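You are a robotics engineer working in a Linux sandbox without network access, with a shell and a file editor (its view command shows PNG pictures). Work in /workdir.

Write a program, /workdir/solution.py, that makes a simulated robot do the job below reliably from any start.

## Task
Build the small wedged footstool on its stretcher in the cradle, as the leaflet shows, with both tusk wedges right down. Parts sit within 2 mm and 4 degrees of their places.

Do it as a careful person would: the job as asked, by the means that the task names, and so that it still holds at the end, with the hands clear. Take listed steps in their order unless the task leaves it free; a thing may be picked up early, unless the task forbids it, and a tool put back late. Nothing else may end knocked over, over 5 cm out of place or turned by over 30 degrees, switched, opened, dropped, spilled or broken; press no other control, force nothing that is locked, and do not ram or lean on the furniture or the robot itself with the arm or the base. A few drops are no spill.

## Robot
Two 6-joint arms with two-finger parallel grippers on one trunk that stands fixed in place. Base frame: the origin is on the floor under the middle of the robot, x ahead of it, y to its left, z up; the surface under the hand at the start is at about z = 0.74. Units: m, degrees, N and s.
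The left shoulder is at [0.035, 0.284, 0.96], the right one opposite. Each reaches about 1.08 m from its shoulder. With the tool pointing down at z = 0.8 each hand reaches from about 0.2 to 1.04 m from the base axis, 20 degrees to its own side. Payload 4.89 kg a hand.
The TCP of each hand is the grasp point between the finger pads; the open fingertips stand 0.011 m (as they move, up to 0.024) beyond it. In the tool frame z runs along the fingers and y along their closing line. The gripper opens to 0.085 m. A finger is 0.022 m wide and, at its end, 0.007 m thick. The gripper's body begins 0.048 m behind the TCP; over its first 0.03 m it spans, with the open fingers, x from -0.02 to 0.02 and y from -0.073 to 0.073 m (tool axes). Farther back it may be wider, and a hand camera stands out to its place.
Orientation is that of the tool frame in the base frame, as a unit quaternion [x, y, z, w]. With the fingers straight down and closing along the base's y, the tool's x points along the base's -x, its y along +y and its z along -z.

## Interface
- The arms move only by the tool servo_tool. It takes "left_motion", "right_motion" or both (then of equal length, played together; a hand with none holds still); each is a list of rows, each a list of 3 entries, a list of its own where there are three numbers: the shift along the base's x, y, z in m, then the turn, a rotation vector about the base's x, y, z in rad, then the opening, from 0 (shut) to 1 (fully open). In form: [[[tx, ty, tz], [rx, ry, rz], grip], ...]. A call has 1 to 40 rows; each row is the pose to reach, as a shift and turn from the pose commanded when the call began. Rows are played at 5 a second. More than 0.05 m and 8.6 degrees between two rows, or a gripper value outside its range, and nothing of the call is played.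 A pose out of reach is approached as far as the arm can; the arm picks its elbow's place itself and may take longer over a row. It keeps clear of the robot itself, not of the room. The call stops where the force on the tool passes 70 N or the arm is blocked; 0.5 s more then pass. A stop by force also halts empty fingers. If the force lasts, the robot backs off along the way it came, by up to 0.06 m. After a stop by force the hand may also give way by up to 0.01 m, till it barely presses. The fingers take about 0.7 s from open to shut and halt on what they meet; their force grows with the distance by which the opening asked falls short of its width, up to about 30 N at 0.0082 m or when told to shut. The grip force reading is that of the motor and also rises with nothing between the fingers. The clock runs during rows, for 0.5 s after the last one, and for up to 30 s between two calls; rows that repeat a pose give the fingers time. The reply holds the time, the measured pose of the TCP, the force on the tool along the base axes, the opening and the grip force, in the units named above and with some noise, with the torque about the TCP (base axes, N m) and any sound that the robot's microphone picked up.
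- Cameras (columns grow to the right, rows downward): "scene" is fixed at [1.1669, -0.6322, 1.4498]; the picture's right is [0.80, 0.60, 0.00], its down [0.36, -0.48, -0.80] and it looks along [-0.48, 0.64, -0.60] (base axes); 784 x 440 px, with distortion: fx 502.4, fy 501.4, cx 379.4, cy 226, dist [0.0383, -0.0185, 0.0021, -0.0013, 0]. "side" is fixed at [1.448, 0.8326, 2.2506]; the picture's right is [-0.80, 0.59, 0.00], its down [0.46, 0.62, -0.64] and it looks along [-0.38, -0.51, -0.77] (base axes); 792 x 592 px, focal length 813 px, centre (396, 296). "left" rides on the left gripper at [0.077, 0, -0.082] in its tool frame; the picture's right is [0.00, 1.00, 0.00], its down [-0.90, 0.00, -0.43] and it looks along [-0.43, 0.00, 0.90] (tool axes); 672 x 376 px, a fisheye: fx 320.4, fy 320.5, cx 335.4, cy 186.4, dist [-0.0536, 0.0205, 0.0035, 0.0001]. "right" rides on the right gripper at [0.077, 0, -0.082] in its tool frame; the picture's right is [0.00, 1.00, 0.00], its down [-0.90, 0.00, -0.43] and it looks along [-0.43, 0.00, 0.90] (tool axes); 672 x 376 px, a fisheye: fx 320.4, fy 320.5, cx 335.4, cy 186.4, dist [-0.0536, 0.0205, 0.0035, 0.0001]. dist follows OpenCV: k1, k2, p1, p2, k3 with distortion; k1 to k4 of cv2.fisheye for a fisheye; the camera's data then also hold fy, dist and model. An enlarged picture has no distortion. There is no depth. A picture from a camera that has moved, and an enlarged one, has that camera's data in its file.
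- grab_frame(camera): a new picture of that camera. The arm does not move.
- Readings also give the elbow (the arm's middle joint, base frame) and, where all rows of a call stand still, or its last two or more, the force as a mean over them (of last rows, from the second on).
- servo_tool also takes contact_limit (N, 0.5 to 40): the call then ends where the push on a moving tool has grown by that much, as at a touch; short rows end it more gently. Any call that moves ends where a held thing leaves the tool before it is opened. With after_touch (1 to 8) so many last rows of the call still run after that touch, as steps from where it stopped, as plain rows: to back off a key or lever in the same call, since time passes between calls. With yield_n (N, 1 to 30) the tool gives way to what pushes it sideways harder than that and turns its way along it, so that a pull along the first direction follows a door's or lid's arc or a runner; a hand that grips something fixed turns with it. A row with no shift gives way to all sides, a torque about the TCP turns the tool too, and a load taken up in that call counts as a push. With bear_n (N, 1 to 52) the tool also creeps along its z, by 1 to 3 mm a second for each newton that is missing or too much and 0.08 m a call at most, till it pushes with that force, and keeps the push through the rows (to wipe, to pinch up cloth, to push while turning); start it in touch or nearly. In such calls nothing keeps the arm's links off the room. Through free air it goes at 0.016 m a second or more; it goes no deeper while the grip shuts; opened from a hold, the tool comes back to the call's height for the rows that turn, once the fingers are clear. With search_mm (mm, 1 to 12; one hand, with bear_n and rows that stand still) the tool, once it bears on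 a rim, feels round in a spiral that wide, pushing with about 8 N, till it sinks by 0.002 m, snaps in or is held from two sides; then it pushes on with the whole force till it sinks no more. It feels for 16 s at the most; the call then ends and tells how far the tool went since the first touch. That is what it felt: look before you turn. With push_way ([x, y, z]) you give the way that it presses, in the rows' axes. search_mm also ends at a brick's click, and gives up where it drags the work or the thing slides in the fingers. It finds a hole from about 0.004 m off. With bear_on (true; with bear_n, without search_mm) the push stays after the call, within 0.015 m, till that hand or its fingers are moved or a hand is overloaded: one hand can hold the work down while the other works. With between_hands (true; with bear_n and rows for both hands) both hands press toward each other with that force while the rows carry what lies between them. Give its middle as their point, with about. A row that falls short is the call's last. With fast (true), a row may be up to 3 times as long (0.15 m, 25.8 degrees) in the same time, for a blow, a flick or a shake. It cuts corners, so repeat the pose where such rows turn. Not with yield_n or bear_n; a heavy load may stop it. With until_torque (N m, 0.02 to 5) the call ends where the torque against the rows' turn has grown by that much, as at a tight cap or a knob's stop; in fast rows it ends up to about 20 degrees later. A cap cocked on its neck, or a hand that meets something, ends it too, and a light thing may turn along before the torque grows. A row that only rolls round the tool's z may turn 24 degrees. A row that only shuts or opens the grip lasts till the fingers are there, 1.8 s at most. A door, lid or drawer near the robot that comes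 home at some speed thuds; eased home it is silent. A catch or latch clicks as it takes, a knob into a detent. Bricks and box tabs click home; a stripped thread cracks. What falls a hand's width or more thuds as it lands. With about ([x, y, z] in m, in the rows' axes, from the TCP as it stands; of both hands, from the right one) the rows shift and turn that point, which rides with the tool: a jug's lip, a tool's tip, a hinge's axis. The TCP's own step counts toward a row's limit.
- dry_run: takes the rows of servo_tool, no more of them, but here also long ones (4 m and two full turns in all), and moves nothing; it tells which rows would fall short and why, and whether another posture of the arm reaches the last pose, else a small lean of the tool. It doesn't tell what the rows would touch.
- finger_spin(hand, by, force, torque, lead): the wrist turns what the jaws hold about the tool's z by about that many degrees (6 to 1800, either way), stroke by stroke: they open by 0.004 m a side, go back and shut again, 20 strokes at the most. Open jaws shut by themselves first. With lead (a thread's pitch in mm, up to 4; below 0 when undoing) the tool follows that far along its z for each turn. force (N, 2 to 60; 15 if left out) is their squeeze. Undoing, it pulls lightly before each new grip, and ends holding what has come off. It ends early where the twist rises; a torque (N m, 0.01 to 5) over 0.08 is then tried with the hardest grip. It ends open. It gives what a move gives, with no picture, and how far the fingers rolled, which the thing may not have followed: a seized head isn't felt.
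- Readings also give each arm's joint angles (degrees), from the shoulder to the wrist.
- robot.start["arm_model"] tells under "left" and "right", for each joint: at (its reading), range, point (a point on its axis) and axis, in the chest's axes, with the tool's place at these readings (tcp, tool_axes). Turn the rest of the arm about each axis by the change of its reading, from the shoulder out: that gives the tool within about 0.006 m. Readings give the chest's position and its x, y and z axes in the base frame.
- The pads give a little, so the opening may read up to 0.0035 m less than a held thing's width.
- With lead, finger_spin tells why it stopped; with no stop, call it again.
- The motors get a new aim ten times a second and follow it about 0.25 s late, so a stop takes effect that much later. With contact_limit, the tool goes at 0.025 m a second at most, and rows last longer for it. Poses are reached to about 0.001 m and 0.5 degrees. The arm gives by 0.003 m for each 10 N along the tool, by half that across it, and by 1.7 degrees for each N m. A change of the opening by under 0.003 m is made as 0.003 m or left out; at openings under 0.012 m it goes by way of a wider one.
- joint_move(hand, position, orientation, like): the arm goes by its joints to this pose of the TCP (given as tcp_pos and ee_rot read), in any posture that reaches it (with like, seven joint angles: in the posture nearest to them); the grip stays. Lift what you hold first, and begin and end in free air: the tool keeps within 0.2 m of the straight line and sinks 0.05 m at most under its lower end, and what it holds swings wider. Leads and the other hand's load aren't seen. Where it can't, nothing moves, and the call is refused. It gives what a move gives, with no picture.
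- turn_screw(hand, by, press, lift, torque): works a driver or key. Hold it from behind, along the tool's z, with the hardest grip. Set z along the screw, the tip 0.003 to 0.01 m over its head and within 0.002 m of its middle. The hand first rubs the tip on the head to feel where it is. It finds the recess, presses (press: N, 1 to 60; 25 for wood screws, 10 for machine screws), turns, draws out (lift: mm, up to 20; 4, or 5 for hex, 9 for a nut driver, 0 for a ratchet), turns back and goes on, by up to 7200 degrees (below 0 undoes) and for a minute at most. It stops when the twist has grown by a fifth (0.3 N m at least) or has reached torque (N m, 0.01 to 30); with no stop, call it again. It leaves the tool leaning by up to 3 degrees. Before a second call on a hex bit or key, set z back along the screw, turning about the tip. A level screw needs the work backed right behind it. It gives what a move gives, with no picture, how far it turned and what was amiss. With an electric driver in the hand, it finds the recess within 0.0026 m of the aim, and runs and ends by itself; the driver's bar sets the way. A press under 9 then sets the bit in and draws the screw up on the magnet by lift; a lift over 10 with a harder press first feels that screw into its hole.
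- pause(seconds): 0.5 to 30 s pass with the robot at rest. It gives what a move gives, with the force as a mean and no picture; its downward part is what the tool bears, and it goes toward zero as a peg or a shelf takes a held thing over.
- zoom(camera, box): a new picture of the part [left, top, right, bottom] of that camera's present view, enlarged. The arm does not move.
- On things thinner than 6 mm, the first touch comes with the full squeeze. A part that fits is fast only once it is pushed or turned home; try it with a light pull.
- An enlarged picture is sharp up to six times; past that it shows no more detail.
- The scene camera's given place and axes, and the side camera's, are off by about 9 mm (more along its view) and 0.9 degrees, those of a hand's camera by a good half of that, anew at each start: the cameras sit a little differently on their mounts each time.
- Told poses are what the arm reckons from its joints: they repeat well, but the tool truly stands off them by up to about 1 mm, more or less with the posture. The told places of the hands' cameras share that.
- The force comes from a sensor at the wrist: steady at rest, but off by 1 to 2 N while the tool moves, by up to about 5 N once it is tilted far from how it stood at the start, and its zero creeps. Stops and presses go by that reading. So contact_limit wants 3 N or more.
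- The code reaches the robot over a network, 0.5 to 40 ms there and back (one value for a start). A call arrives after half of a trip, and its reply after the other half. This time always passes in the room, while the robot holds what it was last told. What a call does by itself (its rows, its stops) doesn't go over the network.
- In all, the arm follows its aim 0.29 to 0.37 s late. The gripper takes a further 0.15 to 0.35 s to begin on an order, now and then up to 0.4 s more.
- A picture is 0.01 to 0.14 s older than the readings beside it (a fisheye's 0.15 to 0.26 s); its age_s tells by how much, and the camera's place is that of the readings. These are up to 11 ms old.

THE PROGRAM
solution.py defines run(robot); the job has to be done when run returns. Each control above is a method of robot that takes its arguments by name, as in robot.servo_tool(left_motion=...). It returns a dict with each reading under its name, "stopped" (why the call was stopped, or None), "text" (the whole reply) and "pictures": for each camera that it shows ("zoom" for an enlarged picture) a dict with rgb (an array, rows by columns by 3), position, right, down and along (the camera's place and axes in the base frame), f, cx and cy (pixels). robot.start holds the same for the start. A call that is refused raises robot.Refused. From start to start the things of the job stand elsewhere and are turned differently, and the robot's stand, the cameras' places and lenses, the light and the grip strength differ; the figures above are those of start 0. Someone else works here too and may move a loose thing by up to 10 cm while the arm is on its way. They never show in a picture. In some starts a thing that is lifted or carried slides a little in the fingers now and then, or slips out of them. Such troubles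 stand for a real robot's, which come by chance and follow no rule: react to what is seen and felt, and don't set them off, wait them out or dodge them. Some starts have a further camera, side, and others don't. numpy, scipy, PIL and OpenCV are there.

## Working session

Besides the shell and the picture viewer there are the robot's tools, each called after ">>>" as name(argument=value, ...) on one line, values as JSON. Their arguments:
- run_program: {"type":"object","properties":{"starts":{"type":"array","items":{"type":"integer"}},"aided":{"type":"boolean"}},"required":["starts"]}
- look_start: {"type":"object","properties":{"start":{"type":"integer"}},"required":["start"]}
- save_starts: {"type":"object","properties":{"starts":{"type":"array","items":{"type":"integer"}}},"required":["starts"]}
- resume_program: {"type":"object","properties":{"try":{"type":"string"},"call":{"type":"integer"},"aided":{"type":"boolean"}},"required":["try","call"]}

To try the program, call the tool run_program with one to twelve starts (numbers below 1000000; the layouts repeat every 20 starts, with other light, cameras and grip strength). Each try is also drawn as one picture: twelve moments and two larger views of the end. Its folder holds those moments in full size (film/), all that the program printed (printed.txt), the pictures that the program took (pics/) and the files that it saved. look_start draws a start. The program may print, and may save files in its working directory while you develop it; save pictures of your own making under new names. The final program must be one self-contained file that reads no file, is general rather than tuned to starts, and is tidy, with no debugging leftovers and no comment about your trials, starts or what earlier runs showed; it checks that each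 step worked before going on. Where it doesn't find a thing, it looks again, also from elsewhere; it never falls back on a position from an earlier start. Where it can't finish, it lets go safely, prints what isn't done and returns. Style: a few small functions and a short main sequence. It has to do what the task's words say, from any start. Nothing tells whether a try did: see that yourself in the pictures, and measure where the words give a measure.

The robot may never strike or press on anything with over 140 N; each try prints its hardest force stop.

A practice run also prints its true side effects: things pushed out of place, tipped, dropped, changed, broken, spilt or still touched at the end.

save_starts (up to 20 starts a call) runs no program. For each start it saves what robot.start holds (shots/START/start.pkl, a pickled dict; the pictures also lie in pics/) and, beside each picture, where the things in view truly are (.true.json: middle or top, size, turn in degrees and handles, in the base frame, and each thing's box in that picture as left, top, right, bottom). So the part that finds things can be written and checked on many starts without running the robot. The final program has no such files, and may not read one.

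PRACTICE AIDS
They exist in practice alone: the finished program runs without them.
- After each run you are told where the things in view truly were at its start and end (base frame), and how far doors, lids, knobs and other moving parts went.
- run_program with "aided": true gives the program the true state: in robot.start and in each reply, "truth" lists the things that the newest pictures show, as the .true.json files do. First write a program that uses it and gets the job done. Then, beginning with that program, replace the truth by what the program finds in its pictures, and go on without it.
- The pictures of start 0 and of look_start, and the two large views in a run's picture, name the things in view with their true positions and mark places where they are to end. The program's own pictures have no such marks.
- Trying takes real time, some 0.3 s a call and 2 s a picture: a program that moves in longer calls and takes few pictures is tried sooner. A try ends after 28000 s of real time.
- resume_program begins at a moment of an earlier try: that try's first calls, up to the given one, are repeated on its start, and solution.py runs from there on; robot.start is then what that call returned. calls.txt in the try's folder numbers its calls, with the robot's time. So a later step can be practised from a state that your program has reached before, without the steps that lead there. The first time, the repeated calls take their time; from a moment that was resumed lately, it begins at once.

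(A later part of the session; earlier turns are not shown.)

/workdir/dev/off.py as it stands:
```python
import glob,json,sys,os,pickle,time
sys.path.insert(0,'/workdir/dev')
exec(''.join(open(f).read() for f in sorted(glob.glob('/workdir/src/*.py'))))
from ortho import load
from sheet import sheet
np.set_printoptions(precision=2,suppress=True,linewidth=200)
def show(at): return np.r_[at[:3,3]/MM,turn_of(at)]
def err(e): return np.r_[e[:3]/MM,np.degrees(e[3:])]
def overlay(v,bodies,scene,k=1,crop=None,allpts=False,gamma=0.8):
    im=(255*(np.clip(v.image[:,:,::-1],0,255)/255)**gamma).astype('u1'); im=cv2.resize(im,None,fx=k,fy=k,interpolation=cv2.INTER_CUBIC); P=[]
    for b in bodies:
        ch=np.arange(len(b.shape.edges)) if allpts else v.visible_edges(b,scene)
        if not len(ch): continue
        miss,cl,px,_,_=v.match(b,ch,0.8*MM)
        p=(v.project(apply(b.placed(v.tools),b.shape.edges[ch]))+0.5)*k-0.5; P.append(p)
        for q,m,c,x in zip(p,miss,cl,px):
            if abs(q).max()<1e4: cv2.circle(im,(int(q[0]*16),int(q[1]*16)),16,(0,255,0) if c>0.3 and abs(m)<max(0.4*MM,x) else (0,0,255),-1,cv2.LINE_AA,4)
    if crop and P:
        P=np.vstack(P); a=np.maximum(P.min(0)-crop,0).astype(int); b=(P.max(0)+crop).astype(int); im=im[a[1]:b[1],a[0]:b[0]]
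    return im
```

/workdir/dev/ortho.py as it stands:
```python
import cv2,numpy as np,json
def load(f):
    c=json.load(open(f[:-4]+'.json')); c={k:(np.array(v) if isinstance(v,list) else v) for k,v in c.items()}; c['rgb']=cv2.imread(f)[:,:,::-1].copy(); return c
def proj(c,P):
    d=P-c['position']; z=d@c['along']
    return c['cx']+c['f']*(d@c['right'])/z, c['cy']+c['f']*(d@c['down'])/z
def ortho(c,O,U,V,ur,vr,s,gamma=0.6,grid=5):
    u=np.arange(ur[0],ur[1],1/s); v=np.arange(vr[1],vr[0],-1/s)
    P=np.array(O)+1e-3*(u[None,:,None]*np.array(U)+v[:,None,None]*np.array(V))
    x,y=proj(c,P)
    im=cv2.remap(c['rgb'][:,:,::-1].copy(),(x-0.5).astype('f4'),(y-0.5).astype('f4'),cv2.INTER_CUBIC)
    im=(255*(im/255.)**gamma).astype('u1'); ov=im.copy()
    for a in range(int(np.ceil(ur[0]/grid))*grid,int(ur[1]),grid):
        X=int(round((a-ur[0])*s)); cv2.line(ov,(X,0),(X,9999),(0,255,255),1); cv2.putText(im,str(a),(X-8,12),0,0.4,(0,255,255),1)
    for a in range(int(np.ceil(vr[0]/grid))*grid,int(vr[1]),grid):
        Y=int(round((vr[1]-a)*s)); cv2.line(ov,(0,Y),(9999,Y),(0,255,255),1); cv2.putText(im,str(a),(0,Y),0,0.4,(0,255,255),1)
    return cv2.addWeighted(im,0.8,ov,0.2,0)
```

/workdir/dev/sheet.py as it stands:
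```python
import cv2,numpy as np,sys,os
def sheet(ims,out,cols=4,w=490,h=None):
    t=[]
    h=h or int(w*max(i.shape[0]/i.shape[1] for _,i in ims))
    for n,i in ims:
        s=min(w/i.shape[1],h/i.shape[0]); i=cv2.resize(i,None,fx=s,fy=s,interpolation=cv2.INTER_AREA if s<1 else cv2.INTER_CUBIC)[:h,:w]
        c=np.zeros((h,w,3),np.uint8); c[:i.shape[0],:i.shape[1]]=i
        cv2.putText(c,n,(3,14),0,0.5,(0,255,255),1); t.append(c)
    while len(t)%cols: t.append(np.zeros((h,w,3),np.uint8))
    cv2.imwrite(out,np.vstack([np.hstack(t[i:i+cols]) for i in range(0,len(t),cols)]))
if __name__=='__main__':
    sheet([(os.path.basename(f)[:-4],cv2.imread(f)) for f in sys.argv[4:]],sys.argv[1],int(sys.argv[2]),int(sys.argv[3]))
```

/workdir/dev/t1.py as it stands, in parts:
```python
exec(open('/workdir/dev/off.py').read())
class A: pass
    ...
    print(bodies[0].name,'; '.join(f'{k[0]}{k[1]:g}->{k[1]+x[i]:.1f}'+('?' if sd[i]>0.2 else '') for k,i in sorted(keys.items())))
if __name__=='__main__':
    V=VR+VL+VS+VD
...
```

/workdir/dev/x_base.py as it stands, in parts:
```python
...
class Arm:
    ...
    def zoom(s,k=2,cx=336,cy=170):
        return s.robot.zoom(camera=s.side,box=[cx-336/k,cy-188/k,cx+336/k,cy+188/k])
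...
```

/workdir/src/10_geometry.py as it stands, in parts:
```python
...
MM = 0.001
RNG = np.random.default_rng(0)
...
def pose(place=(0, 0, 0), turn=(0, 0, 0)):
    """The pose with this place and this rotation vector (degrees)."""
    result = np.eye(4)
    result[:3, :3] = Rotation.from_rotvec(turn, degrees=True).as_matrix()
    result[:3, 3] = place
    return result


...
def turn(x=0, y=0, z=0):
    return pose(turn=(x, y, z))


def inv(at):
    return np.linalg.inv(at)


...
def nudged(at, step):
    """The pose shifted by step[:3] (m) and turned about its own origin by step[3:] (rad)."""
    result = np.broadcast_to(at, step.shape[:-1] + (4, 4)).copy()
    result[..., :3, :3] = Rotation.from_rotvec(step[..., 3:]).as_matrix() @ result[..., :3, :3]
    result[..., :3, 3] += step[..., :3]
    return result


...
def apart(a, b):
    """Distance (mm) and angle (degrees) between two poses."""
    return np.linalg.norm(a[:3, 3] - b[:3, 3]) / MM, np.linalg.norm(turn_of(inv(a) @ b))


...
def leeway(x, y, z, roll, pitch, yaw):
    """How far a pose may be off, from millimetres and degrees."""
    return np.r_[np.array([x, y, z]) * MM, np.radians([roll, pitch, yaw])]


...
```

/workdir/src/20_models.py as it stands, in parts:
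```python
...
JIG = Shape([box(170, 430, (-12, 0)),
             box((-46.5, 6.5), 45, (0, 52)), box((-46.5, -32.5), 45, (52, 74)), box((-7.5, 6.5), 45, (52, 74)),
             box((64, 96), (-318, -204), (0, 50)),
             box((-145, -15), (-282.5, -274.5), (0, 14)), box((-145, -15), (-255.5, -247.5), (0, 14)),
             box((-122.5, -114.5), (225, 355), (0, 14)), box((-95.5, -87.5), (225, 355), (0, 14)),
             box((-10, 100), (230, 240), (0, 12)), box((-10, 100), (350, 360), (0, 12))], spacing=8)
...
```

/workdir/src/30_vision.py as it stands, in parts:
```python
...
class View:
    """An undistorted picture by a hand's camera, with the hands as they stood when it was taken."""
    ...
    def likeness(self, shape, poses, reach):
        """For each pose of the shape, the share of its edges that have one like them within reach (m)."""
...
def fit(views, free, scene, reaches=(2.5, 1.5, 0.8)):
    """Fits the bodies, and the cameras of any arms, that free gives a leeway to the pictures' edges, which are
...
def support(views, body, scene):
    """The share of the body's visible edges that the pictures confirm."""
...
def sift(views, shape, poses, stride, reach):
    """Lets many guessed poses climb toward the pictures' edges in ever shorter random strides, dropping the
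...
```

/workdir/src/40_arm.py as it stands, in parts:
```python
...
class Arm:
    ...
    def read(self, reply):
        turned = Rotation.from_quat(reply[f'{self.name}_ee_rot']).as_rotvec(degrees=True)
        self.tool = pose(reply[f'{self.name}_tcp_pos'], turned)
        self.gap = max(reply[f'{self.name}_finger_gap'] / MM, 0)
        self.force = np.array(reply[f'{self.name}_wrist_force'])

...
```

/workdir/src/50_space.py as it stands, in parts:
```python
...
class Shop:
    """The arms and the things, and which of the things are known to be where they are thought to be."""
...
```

>>> run_program(starts=[21,22,23,24,25,26,27,28,29,30,41,44], aided=true)

```text
start 21: the program ran to its end; ended at 80 s after 42 calls; force stops 0; side effects: none; picture: runs/010_start21/film.png
truly, at the start (base frame, m): stool end middle [0.73, -0.195, 0.826], turned 90.0 degrees; stool end middle [0.705, 0.36, 0.826], turned -180.0 degrees; tusk wedge middle [0.89, -0.22, 0.788], turned 90.0 degrees; tusk wedge middle [0.89, -0.16, 0.788], turned 90.0 degrees; stool seat middle [0.855, 0.365, 0.772], turned 90.0 degrees; footstool leaflet middle [0.522, 0.07, 0.873], turned 90.0 degrees; stool stretcher middle [0.79, 0.07, 0.828], turned 90.0 degrees
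truly, at the end (base frame, m): stool end middle [0.73, -0.195, 0.826], turned 90.0 degrees; stool end middle [0.705, 0.36, 0.826], turned -180.0 degrees; tusk wedge middle [0.89, -0.22, 0.788], turned 90.0 degrees; tusk wedge middle [0.89, -0.16, 0.788], turned 90.0 degrees; stool seat middle [0.855, 0.365, 0.772], turned 90.0 degrees; footstool leaflet middle [0.522, 0.07, 0.873], turned 90.0 degrees
truly, parts that move: veneer press platen slides from 0 (shut) to 50 (open) mm: 0 at the start, 0 to 0 on the way, 0 at the end
80.4

start 22: the program ran to its end; ended at 78 s after 42 calls; force stops 0; side effects: none; picture: runs/010_start22/film.png
truly, at the start (base frame, m): stool end middle [0.68, -0.295, 0.826], turned 90.0 degrees; stool end middle [0.655, 0.26, 0.826], turned -180.0 degrees; tusk wedge middle [0.84, -0.32, 0.788], turned 90.0 degrees; tusk wedge middle [0.84, -0.26, 0.788], turned 90.0 degrees; stool seat middle [0.805, 0.265, 0.772], turned 90.0 degrees; footstool leaflet middle [0.473, -0.008, 0.873], turned 90.0 degrees; stool stretcher middle [0.74, -0.03, 0.828], turned 90.0 degrees
truly, at the end (base frame, m): stool end middle [0.68, -0.295, 0.826], turned 90.0 degrees; stool end middle [0.655, 0.26, 0.826], turned -180.0 degrees; tusk wedge middle [0.84, -0.32, 0.788], turned 90.0 degrees; tusk wedge middle [0.84, -0.26, 0.788], turned 90.0 degrees; stool seat middle [0.805, 0.265, 0.772], turned 90.0 degrees
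truly, parts that move: veneer press platen slides from 0 (shut) to 50 (open) mm: 0 at the start, 0 to 0 on the way, 0 at the end
77.7

start 23: the program ran to its end; ended at 75 s after 40 calls; force stops 0; side effects: none; picture: runs/010_start23/film.png
truly, at the start (base frame, m): stool end middle [0.73, -0.295, 0.826], turned 90.0 degrees; stool end middle [0.705, 0.26, 0.826], turned -180.0 degrees; tusk wedge middle [0.89, -0.32, 0.788], turned 90.0 degrees; tusk wedge middle [0.89, -0.26, 0.788], turned 90.0 degrees; stool seat middle [0.855, 0.265, 0.772], turned 90.0 degrees; footstool leaflet middle [0.527, -0.034, 0.873], turned 90.0 degrees; stool stretcher middle [0.79, -0.03, 0.828], turned 90.0 degrees
truly, at the end (base frame, m): stool end middle [0.73, -0.295, 0.826], turned 90.0 degrees; stool end middle [0.705, 0.26, 0.826], turned -180.0 degrees; tusk wedge middle [0.89, -0.32, 0.788], turned 90.0 degrees; tusk wedge middle [0.89, -0.26, 0.788], turned 90.0 degrees; stool seat middle [0.855, 0.265, 0.772], turned 90.0 degrees
truly, parts that move: veneer press platen slides from 0 (shut) to 50 (open) mm: 0 at the start, 0 to 0 on the way, 0 at the end
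75.2

start 24: the program ran to its end; ended at 81 s after 40 calls; force stops 0; side effects: none; picture: runs/010_start24/film.png
truly, at the start (base frame, m): stool end middle [0.78, -0.245, 0.826], turned 90.0 degrees; stool end middle [0.755, 0.31, 0.826], turned -180.0 degrees; tusk wedge middle [0.94, -0.27, 0.788], turned 90.0 degrees; tusk wedge middle [0.94, -0.21, 0.788], turned 90.0 degrees; stool seat middle [0.905, 0.315, 0.772], turned 90.0 degrees; footstool leaflet middle [0.572, 0.02, 0.873], turned 90.0 degrees
truly, at the end (base frame, m): stool end middle [0.78, -0.245, 0.826], turned 90.0 degrees; stool end middle [0.755, 0.31, 0.826], turned -180.0 degrees; tusk wedge middle [0.94, -0.27, 0.788], turned 90.0 degrees; tusk wedge middle [0.94, -0.21, 0.788], turned 90.0 degrees; stool seat middle [0.905, 0.315, 0.772], turned 90.0 degrees
80.5

start 25: the program ran to its end; ended at 86 s after 41 calls; force stops 0; side effects: none; picture: runs/010_start25/film.png
truly, at the start (base frame, m): stool end middle [0.73, -0.345, 0.826], turned 90.0 degrees; stool end middle [0.705, 0.21, 0.826], turned -180.0 degrees; tusk wedge middle [0.89, -0.37, 0.788], turned 90.0 degrees; tusk wedge middle [0.89, -0.31, 0.788], turned 90.0 degrees; stool seat middle [0.855, 0.215, 0.772], turned 90.0 degrees; footstool leaflet middle [0.522, -0.08, 0.873], turned 90.0 degrees; stool stretcher middle [0.79, -0.08, 0.828], turned 90.0 degrees
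truly, at the end (base frame, m): stool end middle [0.73, -0.345, 0.826], turned 90.0 degrees; stool end middle [0.705, 0.21, 0.826], turned -180.0 degrees; tusk wedge middle [0.89, -0.37, 0.788], turned 90.0 degrees; tusk wedge middle [0.89, -0.31, 0.788], turned 90.0 degrees; stool seat middle [0.855, 0.215, 0.772], turned 90.0 degrees; footstool leaflet middle [0.522, -0.08, 0.873], turned 90.0 degrees
truly, parts that move: veneer press platen slides from 0 (shut) to 50 (open) mm: 0 at the start, 0 to 0 on the way, 0 at the end
86.2

start 26: the program ran to its end; ended at 76 s after 42 calls; force stops 0; side effects: none; picture: runs/010_start26/film.png
truly, at the start (base frame, m): stool end middle [0.68, -0.295, 0.826], turned 90.0 degrees; stool end middle [0.655, 0.26, 0.826], turned -180.0 degrees; tusk wedge middle [0.84, -0.32, 0.788], turned 90.0 degrees; tusk wedge middle [0.84, -0.26, 0.788], turned 90.0 degrees; stool seat middle [0.805, 0.265, 0.772], turned 90.0 degrees; footstool leaflet middle [0.472, -0.03, 0.873], turned 90.0 degrees; stool stretcher middle [0.74, -0.03, 0.828], turned 90.0 degrees
truly, at the end (base frame, m): stool end middle [0.68, -0.295, 0.826], turned 90.0 degrees; stool end middle [0.655, 0.26, 0.826], turned -180.0 degrees; tusk wedge middle [0.84, -0.32, 0.788], turned 90.0 degrees; tusk wedge middle [0.84, -0.26, 0.788], turned 90.0 degrees; stool seat middle [0.805, 0.265, 0.772], turned 90.0 degrees
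truly, parts that move: veneer press platen slides from 0 (shut) to 50 (open) mm: 0 at the start, 0 to 0 on the way, 0 at the end
75.5

start 27: the program ran to its end; ended at 84 s after 41 calls; force stops 0; side effects: none; picture: runs/010_start27/film.png
truly, at the start (base frame, m): stool end middle [0.73, -0.345, 0.826], turned 90.0 degrees; stool end middle [0.705, 0.21, 0.826], turned -180.0 degrees; tusk wedge middle [0.89, -0.37, 0.788], turned 90.0 degrees; tusk wedge middle [0.89, -0.31, 0.788], turned 90.0 degrees; stool seat middle [0.855, 0.215, 0.772], turned 90.0 degrees; footstool leaflet middle [0.522, -0.08, 0.873], turned 90.0 degrees; stool stretcher middle [0.79, -0.08, 0.828], turned 90.0 degrees
truly, at the end (base frame, m): stool end middle [0.73, -0.345, 0.826], turned 90.0 degrees; stool end middle [0.705, 0.21, 0.826], turned -180.0 degrees; tusk wedge middle [0.89, -0.37, 0.788], turned 90.0 degrees; tusk wedge middle [0.89, -0.31, 0.788], turned 90.0 degrees; stool seat middle [0.855, 0.215, 0.772], turned 90.0 degrees; footstool leaflet middle [0.522, -0.08, 0.873], turned 90.0 degrees
truly, parts that move: veneer press platen slides from 0 (shut) to 50 (open) mm: 0 at the start, 0 to 0 on the way, 0 at the end
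83.6

start 28: the program ran to its end; ended at 76 s after 42 calls; force stops 0; side effects: none; picture: runs/010_start28/film.png
truly, at the start (base frame, m): stool end middle [0.68, -0.295, 0.826], turned 90.0 degrees; stool end middle [0.655, 0.26, 0.826], turned -180.0 degrees; tusk wedge middle [0.84, -0.32, 0.788], turned 90.0 degrees; tusk wedge middle [0.84, -0.26, 0.788], turned 90.0 degrees; stool seat middle [0.805, 0.265, 0.772], turned 90.0 degrees; footstool leaflet middle [0.472, -0.03, 0.873], turned 90.0 degrees; stool stretcher middle [0.74, -0.03, 0.828], turned 90.0 degrees
truly, at the end (base frame, m): stool end middle [0.68, -0.295, 0.826], turned 90.0 degrees; stool end middle [0.655, 0.26, 0.826], turned -180.0 degrees; tusk wedge middle [0.84, -0.32, 0.788], turned 90.0 degrees; tusk wedge middle [0.84, -0.26, 0.788], turned 90.0 degrees; stool seat middle [0.805, 0.265, 0.772], turned 90.0 degrees
truly, parts that move: veneer press platen slides from 0 (shut) to 50 (open) mm: 0 at the start, 0 to 0 on the way, 0 at the end
75.8

start 29: the program ran to its end; ended at 83 s after 41 calls; force stops 0; side effects: none; picture: runs/010_start29/film.png
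truly, at the start (base frame, m): stool end middle [0.73, -0.345, 0.826], turned 90.0 degrees; stool end middle [0.705, 0.21, 0.826], turned -180.0 degrees; tusk wedge middle [0.89, -0.37, 0.788], turned 90.0 degrees; tusk wedge middle [0.89, -0.31, 0.788], turned 90.0 degrees; stool seat middle [0.855, 0.215, 0.772], turned 90.0 degrees; footstool leaflet middle [0.522, -0.08, 0.873], turned 90.0 degrees; stool stretcher middle [0.79, -0.08, 0.828], turned 90.0 degrees
truly, at the end (base frame, m): stool end middle [0.73, -0.345, 0.826], turned 90.0 degrees; stool end middle [0.705, 0.21, 0.826], turned -180.0 degrees; tusk wedge middle [0.89, -0.37, 0.788], turned 90.0 degrees; tusk wedge middle [0.89, -0.31, 0.788], turned 90.0 degrees; stool seat middle [0.855, 0.215, 0.772], turned 90.0 degrees; footstool leaflet middle [0.522, -0.08, 0.873], turned 90.0 degrees
truly, parts that move: veneer press platen slides from 0 (shut) to 50 (open) mm: 0 at the start, 0 to 0 on the way, 0 at the end
83.3

start 30: the program ran to its end; ended at 77 s after 42 calls; force stops 0; side effects: none; picture: runs/010_start30/film.png
truly, at the start (base frame, m): stool end middle [0.68, -0.295, 0.826], turned 90.0 degrees; stool end middle [0.655, 0.26, 0.826], turned -180.0 degrees; tusk wedge middle [0.84, -0.32, 0.788], turned 90.0 degrees; tusk wedge middle [0.84, -0.26, 0.788], turned 90.0 degrees; stool seat middle [0.805, 0.265, 0.772], turned 90.0 degrees; footstool leaflet middle [0.472, -0.03, 0.873], turned 90.0 degrees; stool stretcher middle [0.74, -0.03, 0.828], turned 90.0 degrees; footstool jig board middle [0.76, -0.03, 0.783], turned 90.0 degrees
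truly, at the end (base frame, m): stool end middle [0.68, -0.295, 0.826], turned 90.0 degrees; stool end middle [0.655, 0.26, 0.826], turned -180.0 degrees; tusk wedge middle [0.84, -0.32, 0.788], turned 90.0 degrees; tusk wedge middle [0.84, -0.26, 0.788], turned 90.0 degrees; stool seat middle [0.805, 0.265, 0.772], turned 90.0 degrees
truly, parts that move: veneer press platen slides from 0 (shut) to 50 (open) mm: 0 at the start, 0 to 0 on the way, 0 at the end
77.2

start 41: the program ran to its end; ended at 77 s after 42 calls; force stops 0; side effects: none; picture: runs/010_start41/film.png
truly, at the start (base frame, m): stool end middle [0.73, -0.195, 0.826], turned 90.0 degrees; stool end middle [0.705, 0.36, 0.826], turned -180.0 degrees; tusk wedge middle [0.89, -0.22, 0.788], turned 90.0 degrees; tusk wedge middle [0.89, -0.16, 0.788], turned 90.0 degrees; stool seat middle [0.855, 0.365, 0.772], turned 90.0 degrees; footstool leaflet middle [0.522, 0.07, 0.873], turned 90.0 degrees; stool stretcher middle [0.79, 0.07, 0.828], turned 90.0 degrees
truly, at the end (base frame, m): stool end middle [0.73, -0.195, 0.826], turned 90.0 degrees; stool end middle [0.705, 0.36, 0.826], turned -180.0 degrees; tusk wedge middle [0.89, -0.22, 0.788], turned 90.0 degrees; tusk wedge middle [0.89, -0.16, 0.788], turned 90.0 degrees; stool seat middle [0.855, 0.365, 0.772], turned 90.0 degrees; footstool leaflet middle [0.522, 0.07, 0.873], turned 90.0 degrees
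truly, parts that move: veneer press platen slides from 0 (shut) to 50 (open) mm: 0 at the start, 0 to 0 on the way, 0 at the end
77.0

start 44: the program ran to its end; ended at 79 s after 40 calls; force stops 0; side effects: none; picture: runs/010_start44/film.png
truly, at the start (base frame, m): stool end middle [0.78, -0.245, 0.826], turned 90.0 degrees; stool end middle [0.755, 0.31, 0.826], turned -180.0 degrees; tusk wedge middle [0.94, -0.27, 0.788], turned 90.0 degrees; tusk wedge middle [0.94, -0.21, 0.788], turned 90.0 degrees; stool seat middle [0.905, 0.315, 0.772], turned 90.0 degrees; footstool leaflet middle [0.572, 0.02, 0.873], turned 90.0 degrees
truly, at the end (base frame, m): stool end middle [0.78, -0.245, 0.826], turned 90.0 degrees; stool end middle [0.755, 0.31, 0.826], turned -180.0 degrees; tusk wedge middle [0.94, -0.27, 0.788], turned 90.0 degrees; tusk wedge middle [0.94, -0.21, 0.788], turned 90.0 degrees; stool seat middle [0.905, 0.315, 0.772], turned 90.0 degrees
79.2
```

```bash
cd /workdir && cat >> dev/off.py <<'E'
class FakeRobot:
    def __init__(s,d):
        s.d=d; s.recs=[]
        with open(d+'/zooms.pkl','rb') as f:
            try:
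                while 1: s.recs.append(pickle.load(f))
            except EOFError: pass
        s.files=sorted(glob.glob(d+'/pics/*zoom.png'),key=lambda f:int(os.path.basename(f).split('_')[0])); s.start=s.recs[0]
    def grab_frame(s,camera): return {'pictures':{camera:load(s.d+'/pics/000_%s.png'%camera)}}
MOUNT=np.eye(4); MOUNT[:3,:3]=Rotation.from_matrix(np.array([[0,1,0],[-0.9028,0,-0.43],[-0.43,0,0.9028]]).T).as_matrix(); MOUNT[:3,3]=[0.0772,0,-0.081]
def replay(d,which=None):
    r=FakeRobot(d); shop=Shop(r); views=[]
    for a in shop.arms: a.mount=MOUNT
    for i,(rec,f) in enumerate(zip(r.recs,r.files)):
        if which is not None and i not in which: continue
        for a in shop.arms: a.read(rec)
        v=View(shop.arms[rec['camera']=='left'],load(f),shop.arms); v.tag=rec['tag']; v.rec=rec; v.n=i; views.append(v)
    return shop,views
def things(r):
    t=r.get('truth'); return (t['things'] if isinstance(t,dict) else t) or []
E
cat > dev/t3.py <<'E'
exec(open('/workdir/dev/off.py').read())
for d in sorted(glob.glob('runs/010_*')):
    shop,V=replay(d); T=pickle.load(open(d+'/true.pkl','rb')); W=[v for v in V if v.tag=='wide']
    t=time.time()
    P=nudged(pose([0.8,0,0.752]),RNG.uniform(-1,1,(30000,6))*leeway(250,300,15,0,0,180))
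    P=sift(W,JIG,P,leeway(15,15,6,0,0,2.5),25)
    sc=sum(v.likeness(JIG,np.array([P[0],P[0]@turn(z=180),T[0],P[-1]]),5*MM) for v in W)/len(W)
    print(d,show(inv(T[0])@P[0]),sc,sum(max(apart(p,T[0]))<20 for p in P),round(time.time()-t,1))
E
python dev/t3.py;  python dev/sheet.py /tmp/s.png 6 280 runs/010_start*/pics/006_zoom.png
```

```text
runs/010_start21 [-0.1   5.22 -1.24  0.    0.   -0.36] [0.48 0.32 0.39 0.34] 34 1.7
runs/010_start22 [-3.14 -1.41  4.39  0.    0.    0.1 ] [0.48 0.36 0.41 0.38] 36 1.5
runs/010_start23 [ 0.2   6.82  1.    0.    0.   -0.41] [0.47 0.31 0.42 0.36] 39 1.5
runs/010_start24 [-2.27 -4.27 -3.22  0.    0.   -0.28] [0.45 0.32 0.36 0.36] 39 1.5
runs/010_start25 [ 0.77 -0.6  -6.51  0.    0.   -0.39] [0.5  0.33 0.42 0.35] 27 1.7
runs/010_start26 [-2.01  0.24  0.12  0.    0.   -0.  ] [0.51 0.37 0.47 0.4 ] 40 1.7
runs/010_start27 [ 0.44 -3.18 -1.99  0.    0.   -0.34] [0.47 0.33 0.45 0.39] 39 1.6
runs/010_start28 [-4.43  0.79  8.32  0.    0.   -0.34] [0.43 0.33 0.37 0.38] 40 1.8
runs/010_start29 [-2.67 -2.01  5.23  0.    0.    0.28] [0.51 0.4  0.45 0.39] 33 1.8
runs/010_start30 [-6.96  3.67 -3.18  0.    0.   -0.83] [0.4  0.27 0.33 0.36] 40 1.7
runs/010_start41 [-2.35  0.5   1.86  0.    0.   -0.16] [0.54 0.4  0.48 0.4 ] 34 1.7
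runs/010_start44 [-3.41  6.26  3.62  0.    0.   -0.6 ] [0.53 0.37 0.4  0.44] 40 1.7
```

View /tmp/s.png

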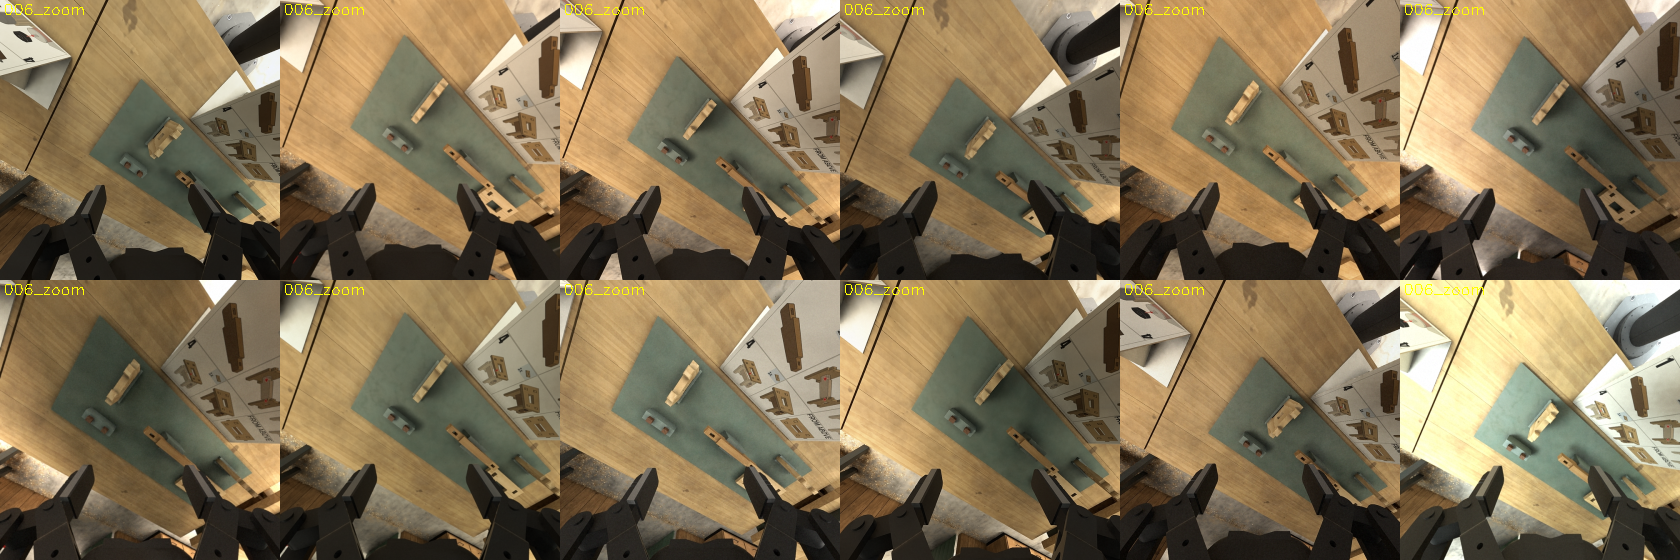

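```bash
cd /workdir && cat > dev/t4.py <<'E'
exec(open('/workdir/dev/off.py').read())
def calib(d):
    shop,V=replay(d); T=pickle.load(open(d+'/true.pkl','rb')); W=[v for v in V if v.tag=='wide']
    t=time.time()
    P=nudged(pose([0.8,0,0.752]),RNG.uniform(-1,1,(30000,6))*leeway(250,300,15,0,0,180))
    shop.jig.at=sift(W,JIG,P,leeway(15,15,6,0,0,2.5),25)[0]
    cams={a:leeway(5,5,5,.6,.6,.6) for a in shop.arms}; FL=leeway(10,10,10,.05,.05,2)
    fit(V,{shop.jig:FL,**cams},[],(16,12,8,5,3))
    e1=show(inv(T[0])@shop.jig.at)
    for b,at in zip(shop.things[1:],T[1:]): b.at=shop.jig.at@inv(T[0])@at
    S=[v for v in V if v.tag!='wide']; B=[b for b in shop.things if b is not shop.leaflet]
    fit(S,{**{b:leeway(1,1,1,.05,.05,.5) for b in B},**cams},shop.things,(3,2,1.2,.8))
    print(d[-7:],e1[:3],np.array([support(S,b,shop.things) for b in shop.things]),err(shop.arms[0].mount_error)[:3],err(shop.arms[1].mount_error)[:3],round(time.time()-t,1))
    print('     ',*[((b.at-at)[:3,3]/MM).round(1) for b,at in zip(shop.things,T) if b in B],'sway',np.array([err(v.sway) for v in S]).std(0)[:3])
    return shop,V,T
if __name__=='__main__':
    for d in sorted(glob.glob('runs/010_*')): calib(d)
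E
python dev/t4.py
```

```text
start21 [ 0.46  0.61 -0.62] [0.66 0.22 0.74 0.69 0.67 0.86 0.81 0.81] [-6.96  0.35 -5.67] [-3.97  1.88  6.5 ] 4.3
      [ 0.3  0.6 -0.7] [ 0.2  0.7 -0.4] [ 0.3  0.5 -0.3] [ 0.3  0.7 -0.4] [ 0.3  0.7 -0.3] [ 0.6 -0.1 -0.6] [ 0.5  0.  -0.4] sway [0.05 0.12 0.14]
start22 [ 0.42 -0.07 -0.92] [0.69 0.27 0.78 0.69 0.72 0.88 0.78 0.79] [ 4.53  1.08 -7.41] [ 4.29 -0.41  7.43] 4.3
      [ 0.4 -0.3 -0.9] [ 0.3 -0.3 -0.7] [-0.4 -0.  -0.8] [ 0.9  0.2 -0.7] [ 1.1 -0.3 -0.5] [-0.4 -0.9 -0.9] [-0.3 -1.  -0.7] sway [0.27 0.16 0.13]
start23 [ 0.4   0.16 -0.67] [0.73 0.23 0.76 0.73 0.72 0.89 0.82 0.83] [-0.33 -1.   -7.09] [ 1.94 -1.32 -0.45] 4.4
      [ 0.4  0.2 -0.6] [ 0.2  0.1 -0.3] [ 0.2  0.1 -0.4] [ 0.2  0.3 -0.2] [ 0.3  0.3 -0.3] [ 0.2 -0.3 -0.5] [ 0.2 -0.4 -0.4] sway [0.11 0.08 0.1 ]
start24 [-0.76  0.89  0.38] [0.68 0.23 0.75 0.71 0.74 0.87 0.83 0.81] [-2.13  6.12  5.87] [-1.71  4.12 -2.99] 4.1
      [-0.8  0.8  0.3] [-0.7  0.6  0.5] [-0.6  0.6  0.4] [-0.7  1.   1.1] [-0.7  0.9  0.9] [-0.4  0.2  0.1] [-0.4  0.2  0.2] sway [0.15 0.12 0.16]
start25 [ 0.47 -0.94 -0.7 ] [0.67 0.28 0.75 0.71 0.68 0.86 0.82 0.81] [-1.28  1.54 -7.84] [-0.18  3.88 -4.97] 4.2
      [ 0.2 -0.6 -0.5] [ 0.1 -0.5 -0.3] [ 0.5 -1.   0.1] [-0.2 -0.4 -0.5] [-0.2 -0.2 -0.6] [ 0.7 -1.2  0.1] [ 0.7 -1.1  0.1] sway [0.28 0.34 0.18]
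start26 [-0.96  0.76 -0.95] [0.68 0.2  0.68 0.69 0.69 0.87 0.78 0.78] [ 4.36 -2.87 -2.36] [-4.38  4.85 -3.15] 4.1
      [-1.   0.6 -1. ] [-1.1  0.7 -0.8] [-0.7  0.5 -0.8] [-1.2  0.6 -0.2] [-1.4  0.9 -0.7] [-0.6  0.3 -1.3] [-0.8  0.3 -1.2] sway [0.16 0.22 0.21]
start27 [ 0.79 -0.    0.25] [0.65 0.29 0.72 0.67 0.77 0.9  0.8  0.79] [0.86 2.01 2.63] [ 5.22  1.04 -0.08] 4.2
      [0.6 0.  0.1] [ 0.4 -0.1  0.3] [ 0.7 -0.3  0.3] [ 0.3 -0.   0.4] [0.4 0.1 0.4] [ 0.9 -0.6  0.3] [ 0.8 -0.6  0.4] sway [0.13 0.09 0.13]
start28 [-0.14 -0.1  -0.45] [0.59 0.24 0.66 0.63 0.42 0.77 0.69 0.7 ] [-1.01  2.9   4.84] [-3.66 -1.88  0.82] 4.1
      [ 0.2  0.  -0.8] [-0.1 -0.  -0.4] [ 0.6 -0.2 -0.6] [-0.9 -0.4  0.3] [-0.7  0.6 -0.2] [ 0.8 -0.3 -0.6] [ 0.6 -0.3 -0.6] sway [0.28 0.07 0.17]
start29 [0.25 0.3  0.43] [0.69 0.27 0.76 0.71 0.73 0.9  0.85 0.84] [ 0.42 -1.74 -1.82] [1.12 1.7  3.87] 4.1
      [0.1 0.2 0.5] [-0.   0.2  0.7] [0.1 0.1 0.6] [-0.2  0.2  1. ] [-0.   0.3  1. ] [ 0.4 -0.3  0.5] [ 0.3 -0.3  0.6] sway [0.13 0.13 0.28]
start30 [ 0.25 -0.17 -0.23] [0.73 0.23 0.75 0.75 0.74 0.89 0.83 0.83] [-7.27 -0.86  4.29] [-0.7   4.1  -1.55] 4.1
      [ 0.1 -0.2 -0.2] [-0.1 -0.3  0.1] [ 0.1 -0.3  0. ] [-0.2 -0.   0.2] [-0.1  0.   0.1] [ 0.3 -0.6 -0.1] [ 0.1 -0.7  0. ] sway [0.09 0.09 0.09]
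start41 [ 0.02  0.3  -0.79] [0.7  0.2  0.76 0.72 0.73 0.9  0.85 0.86] [ 0.79  1.14 -1.46] [ 2.74 -0.11  4.01] 4.1
      [-0.   0.3 -0.6] [-0.1  0.3 -0.4] [-0.1  0.2 -0.5] [-0.2  0.5 -0.2] [-0.1  0.5 -0.3] [ 0.1 -0.4 -0.7] [-0.  -0.2 -0.5] sway [0.15 0.14 0.12]
start44 [-0.09  0.75 -0.83] [0.65 0.2  0.78 0.7  0.71 0.88 0.8  0.79] [-4.81 -0.86 -1.88] [-4.45  0.57  7.45] 4.2
      [-0.1  0.5 -0.6] [-0.2  0.5 -0.5] [ 0.1  0.4 -0.7] [-0.3  0.7 -0.1] [-0.3  0.8 -0.2] [ 0.1  0.  -0.9] [ 0.   0.  -0.8] sway [0.13 0.09 0.14]
```

```bash
cd /workdir && cat > /tmp/a.py <<'E'
__name__='x'
exec(open('/workdir/dev/t4.py').read())
shop,V,T=calib('runs/010_start28')
S=[v for v in V if v.tag!='wide']
for v in S: print(v.n,v.arm.name,err(v.sway),np.array([support([v],b,shop.things) for b in shop.things]))
ims=[overlay(V[i],shop.things,shop.things) for i in (4,10,11,12)]
cv2.imwrite('/tmp/s.png',np.vstack([np.hstack(ims[:2]),np.hstack(ims[2:])]))
E
python /tmp/a.py
```

```text
start28 [-0.24 -0.11  0.02] [0.47 0.23 0.46 0.57 0.29 0.42 0.67 0.71] [-1.39  3.05  4.56] [-7.26 -6.69  9.9 ] 4.7
      [ 0.1 -0.2 -0.4] [-0.2 -0.3 -0.1] [ 0.6 -0.4 -0.4] [-1.4 -0.5 -0.2] [-0.9  0.5 -0.3] [ 0.9 -0.5 -0.5] [ 0.6 -0.5 -0.3] sway [0.17 0.12 0.13]
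4 right [-0.05 -0.08  0.18  0.01 -0.03  0.01] [0.73 0.39 0.58 0.6  0.   0.   0.72 0.69]
5 right [-0.11  0.02 -0.18 -0.03 -0.03  0.03] [0.69 0.11 0.75 0.7  0.72 0.89 0.75 0.77]
6 right [ 0.36 -0.06  0.2   0.02  0.1  -0.08] [0.66 0.11 0.74 0.71 0.   0.6  0.69 0.69]
7 right [-0.08  0.15  0.05 -0.   -0.01  0.03] [0.68 0.11 0.78 0.64 0.   0.   0.74 0.72]
8 right [-0.    0.05 -0.12  0.   -0.03 -0.01] [0.43 0.23 0.72 0.   0.   0.81 0.   0.  ]
9 right [-0.12 -0.09 -0.13 -0.01 -0.    0.02] [0.66 0.   0.74 0.   0.   0.32 0.   0.71]
10 left [-0.11  0.22 -0.11 -0.03 -0.03 -0.01] [0.38 0.24 0.16 0.   0.28 0.54 0.   0.  ]
11 left [-0.11 -0.03  0.09  0.01 -0.01 -0.  ] [0.17 0.07 0.18 0.   0.12 0.28 0.   0.  ]
12 left [ 0.09  0.02  0.12  0.    0.04 -0.02] [0.2  0.1  0.11 0.15 0.15 0.26 0.14 0.27]
13 left [-0.26 -0.11  0.1   0.01 -0.05  0.04] [0.3  0.08 0.12 0.   0.36 0.27 0.   0.  ]
14 left [ 0.28  0.12 -0.14 -0.01  0.03 -0.01] [0.19 0.   0.09 0.   0.   0.18 0.   0.  ]
15 left [ 0.11 -0.22 -0.07  0.03  0.01  0.  ] [0.18 0.38 0.29 0.01 0.   0.68 0.   0.  ]
```

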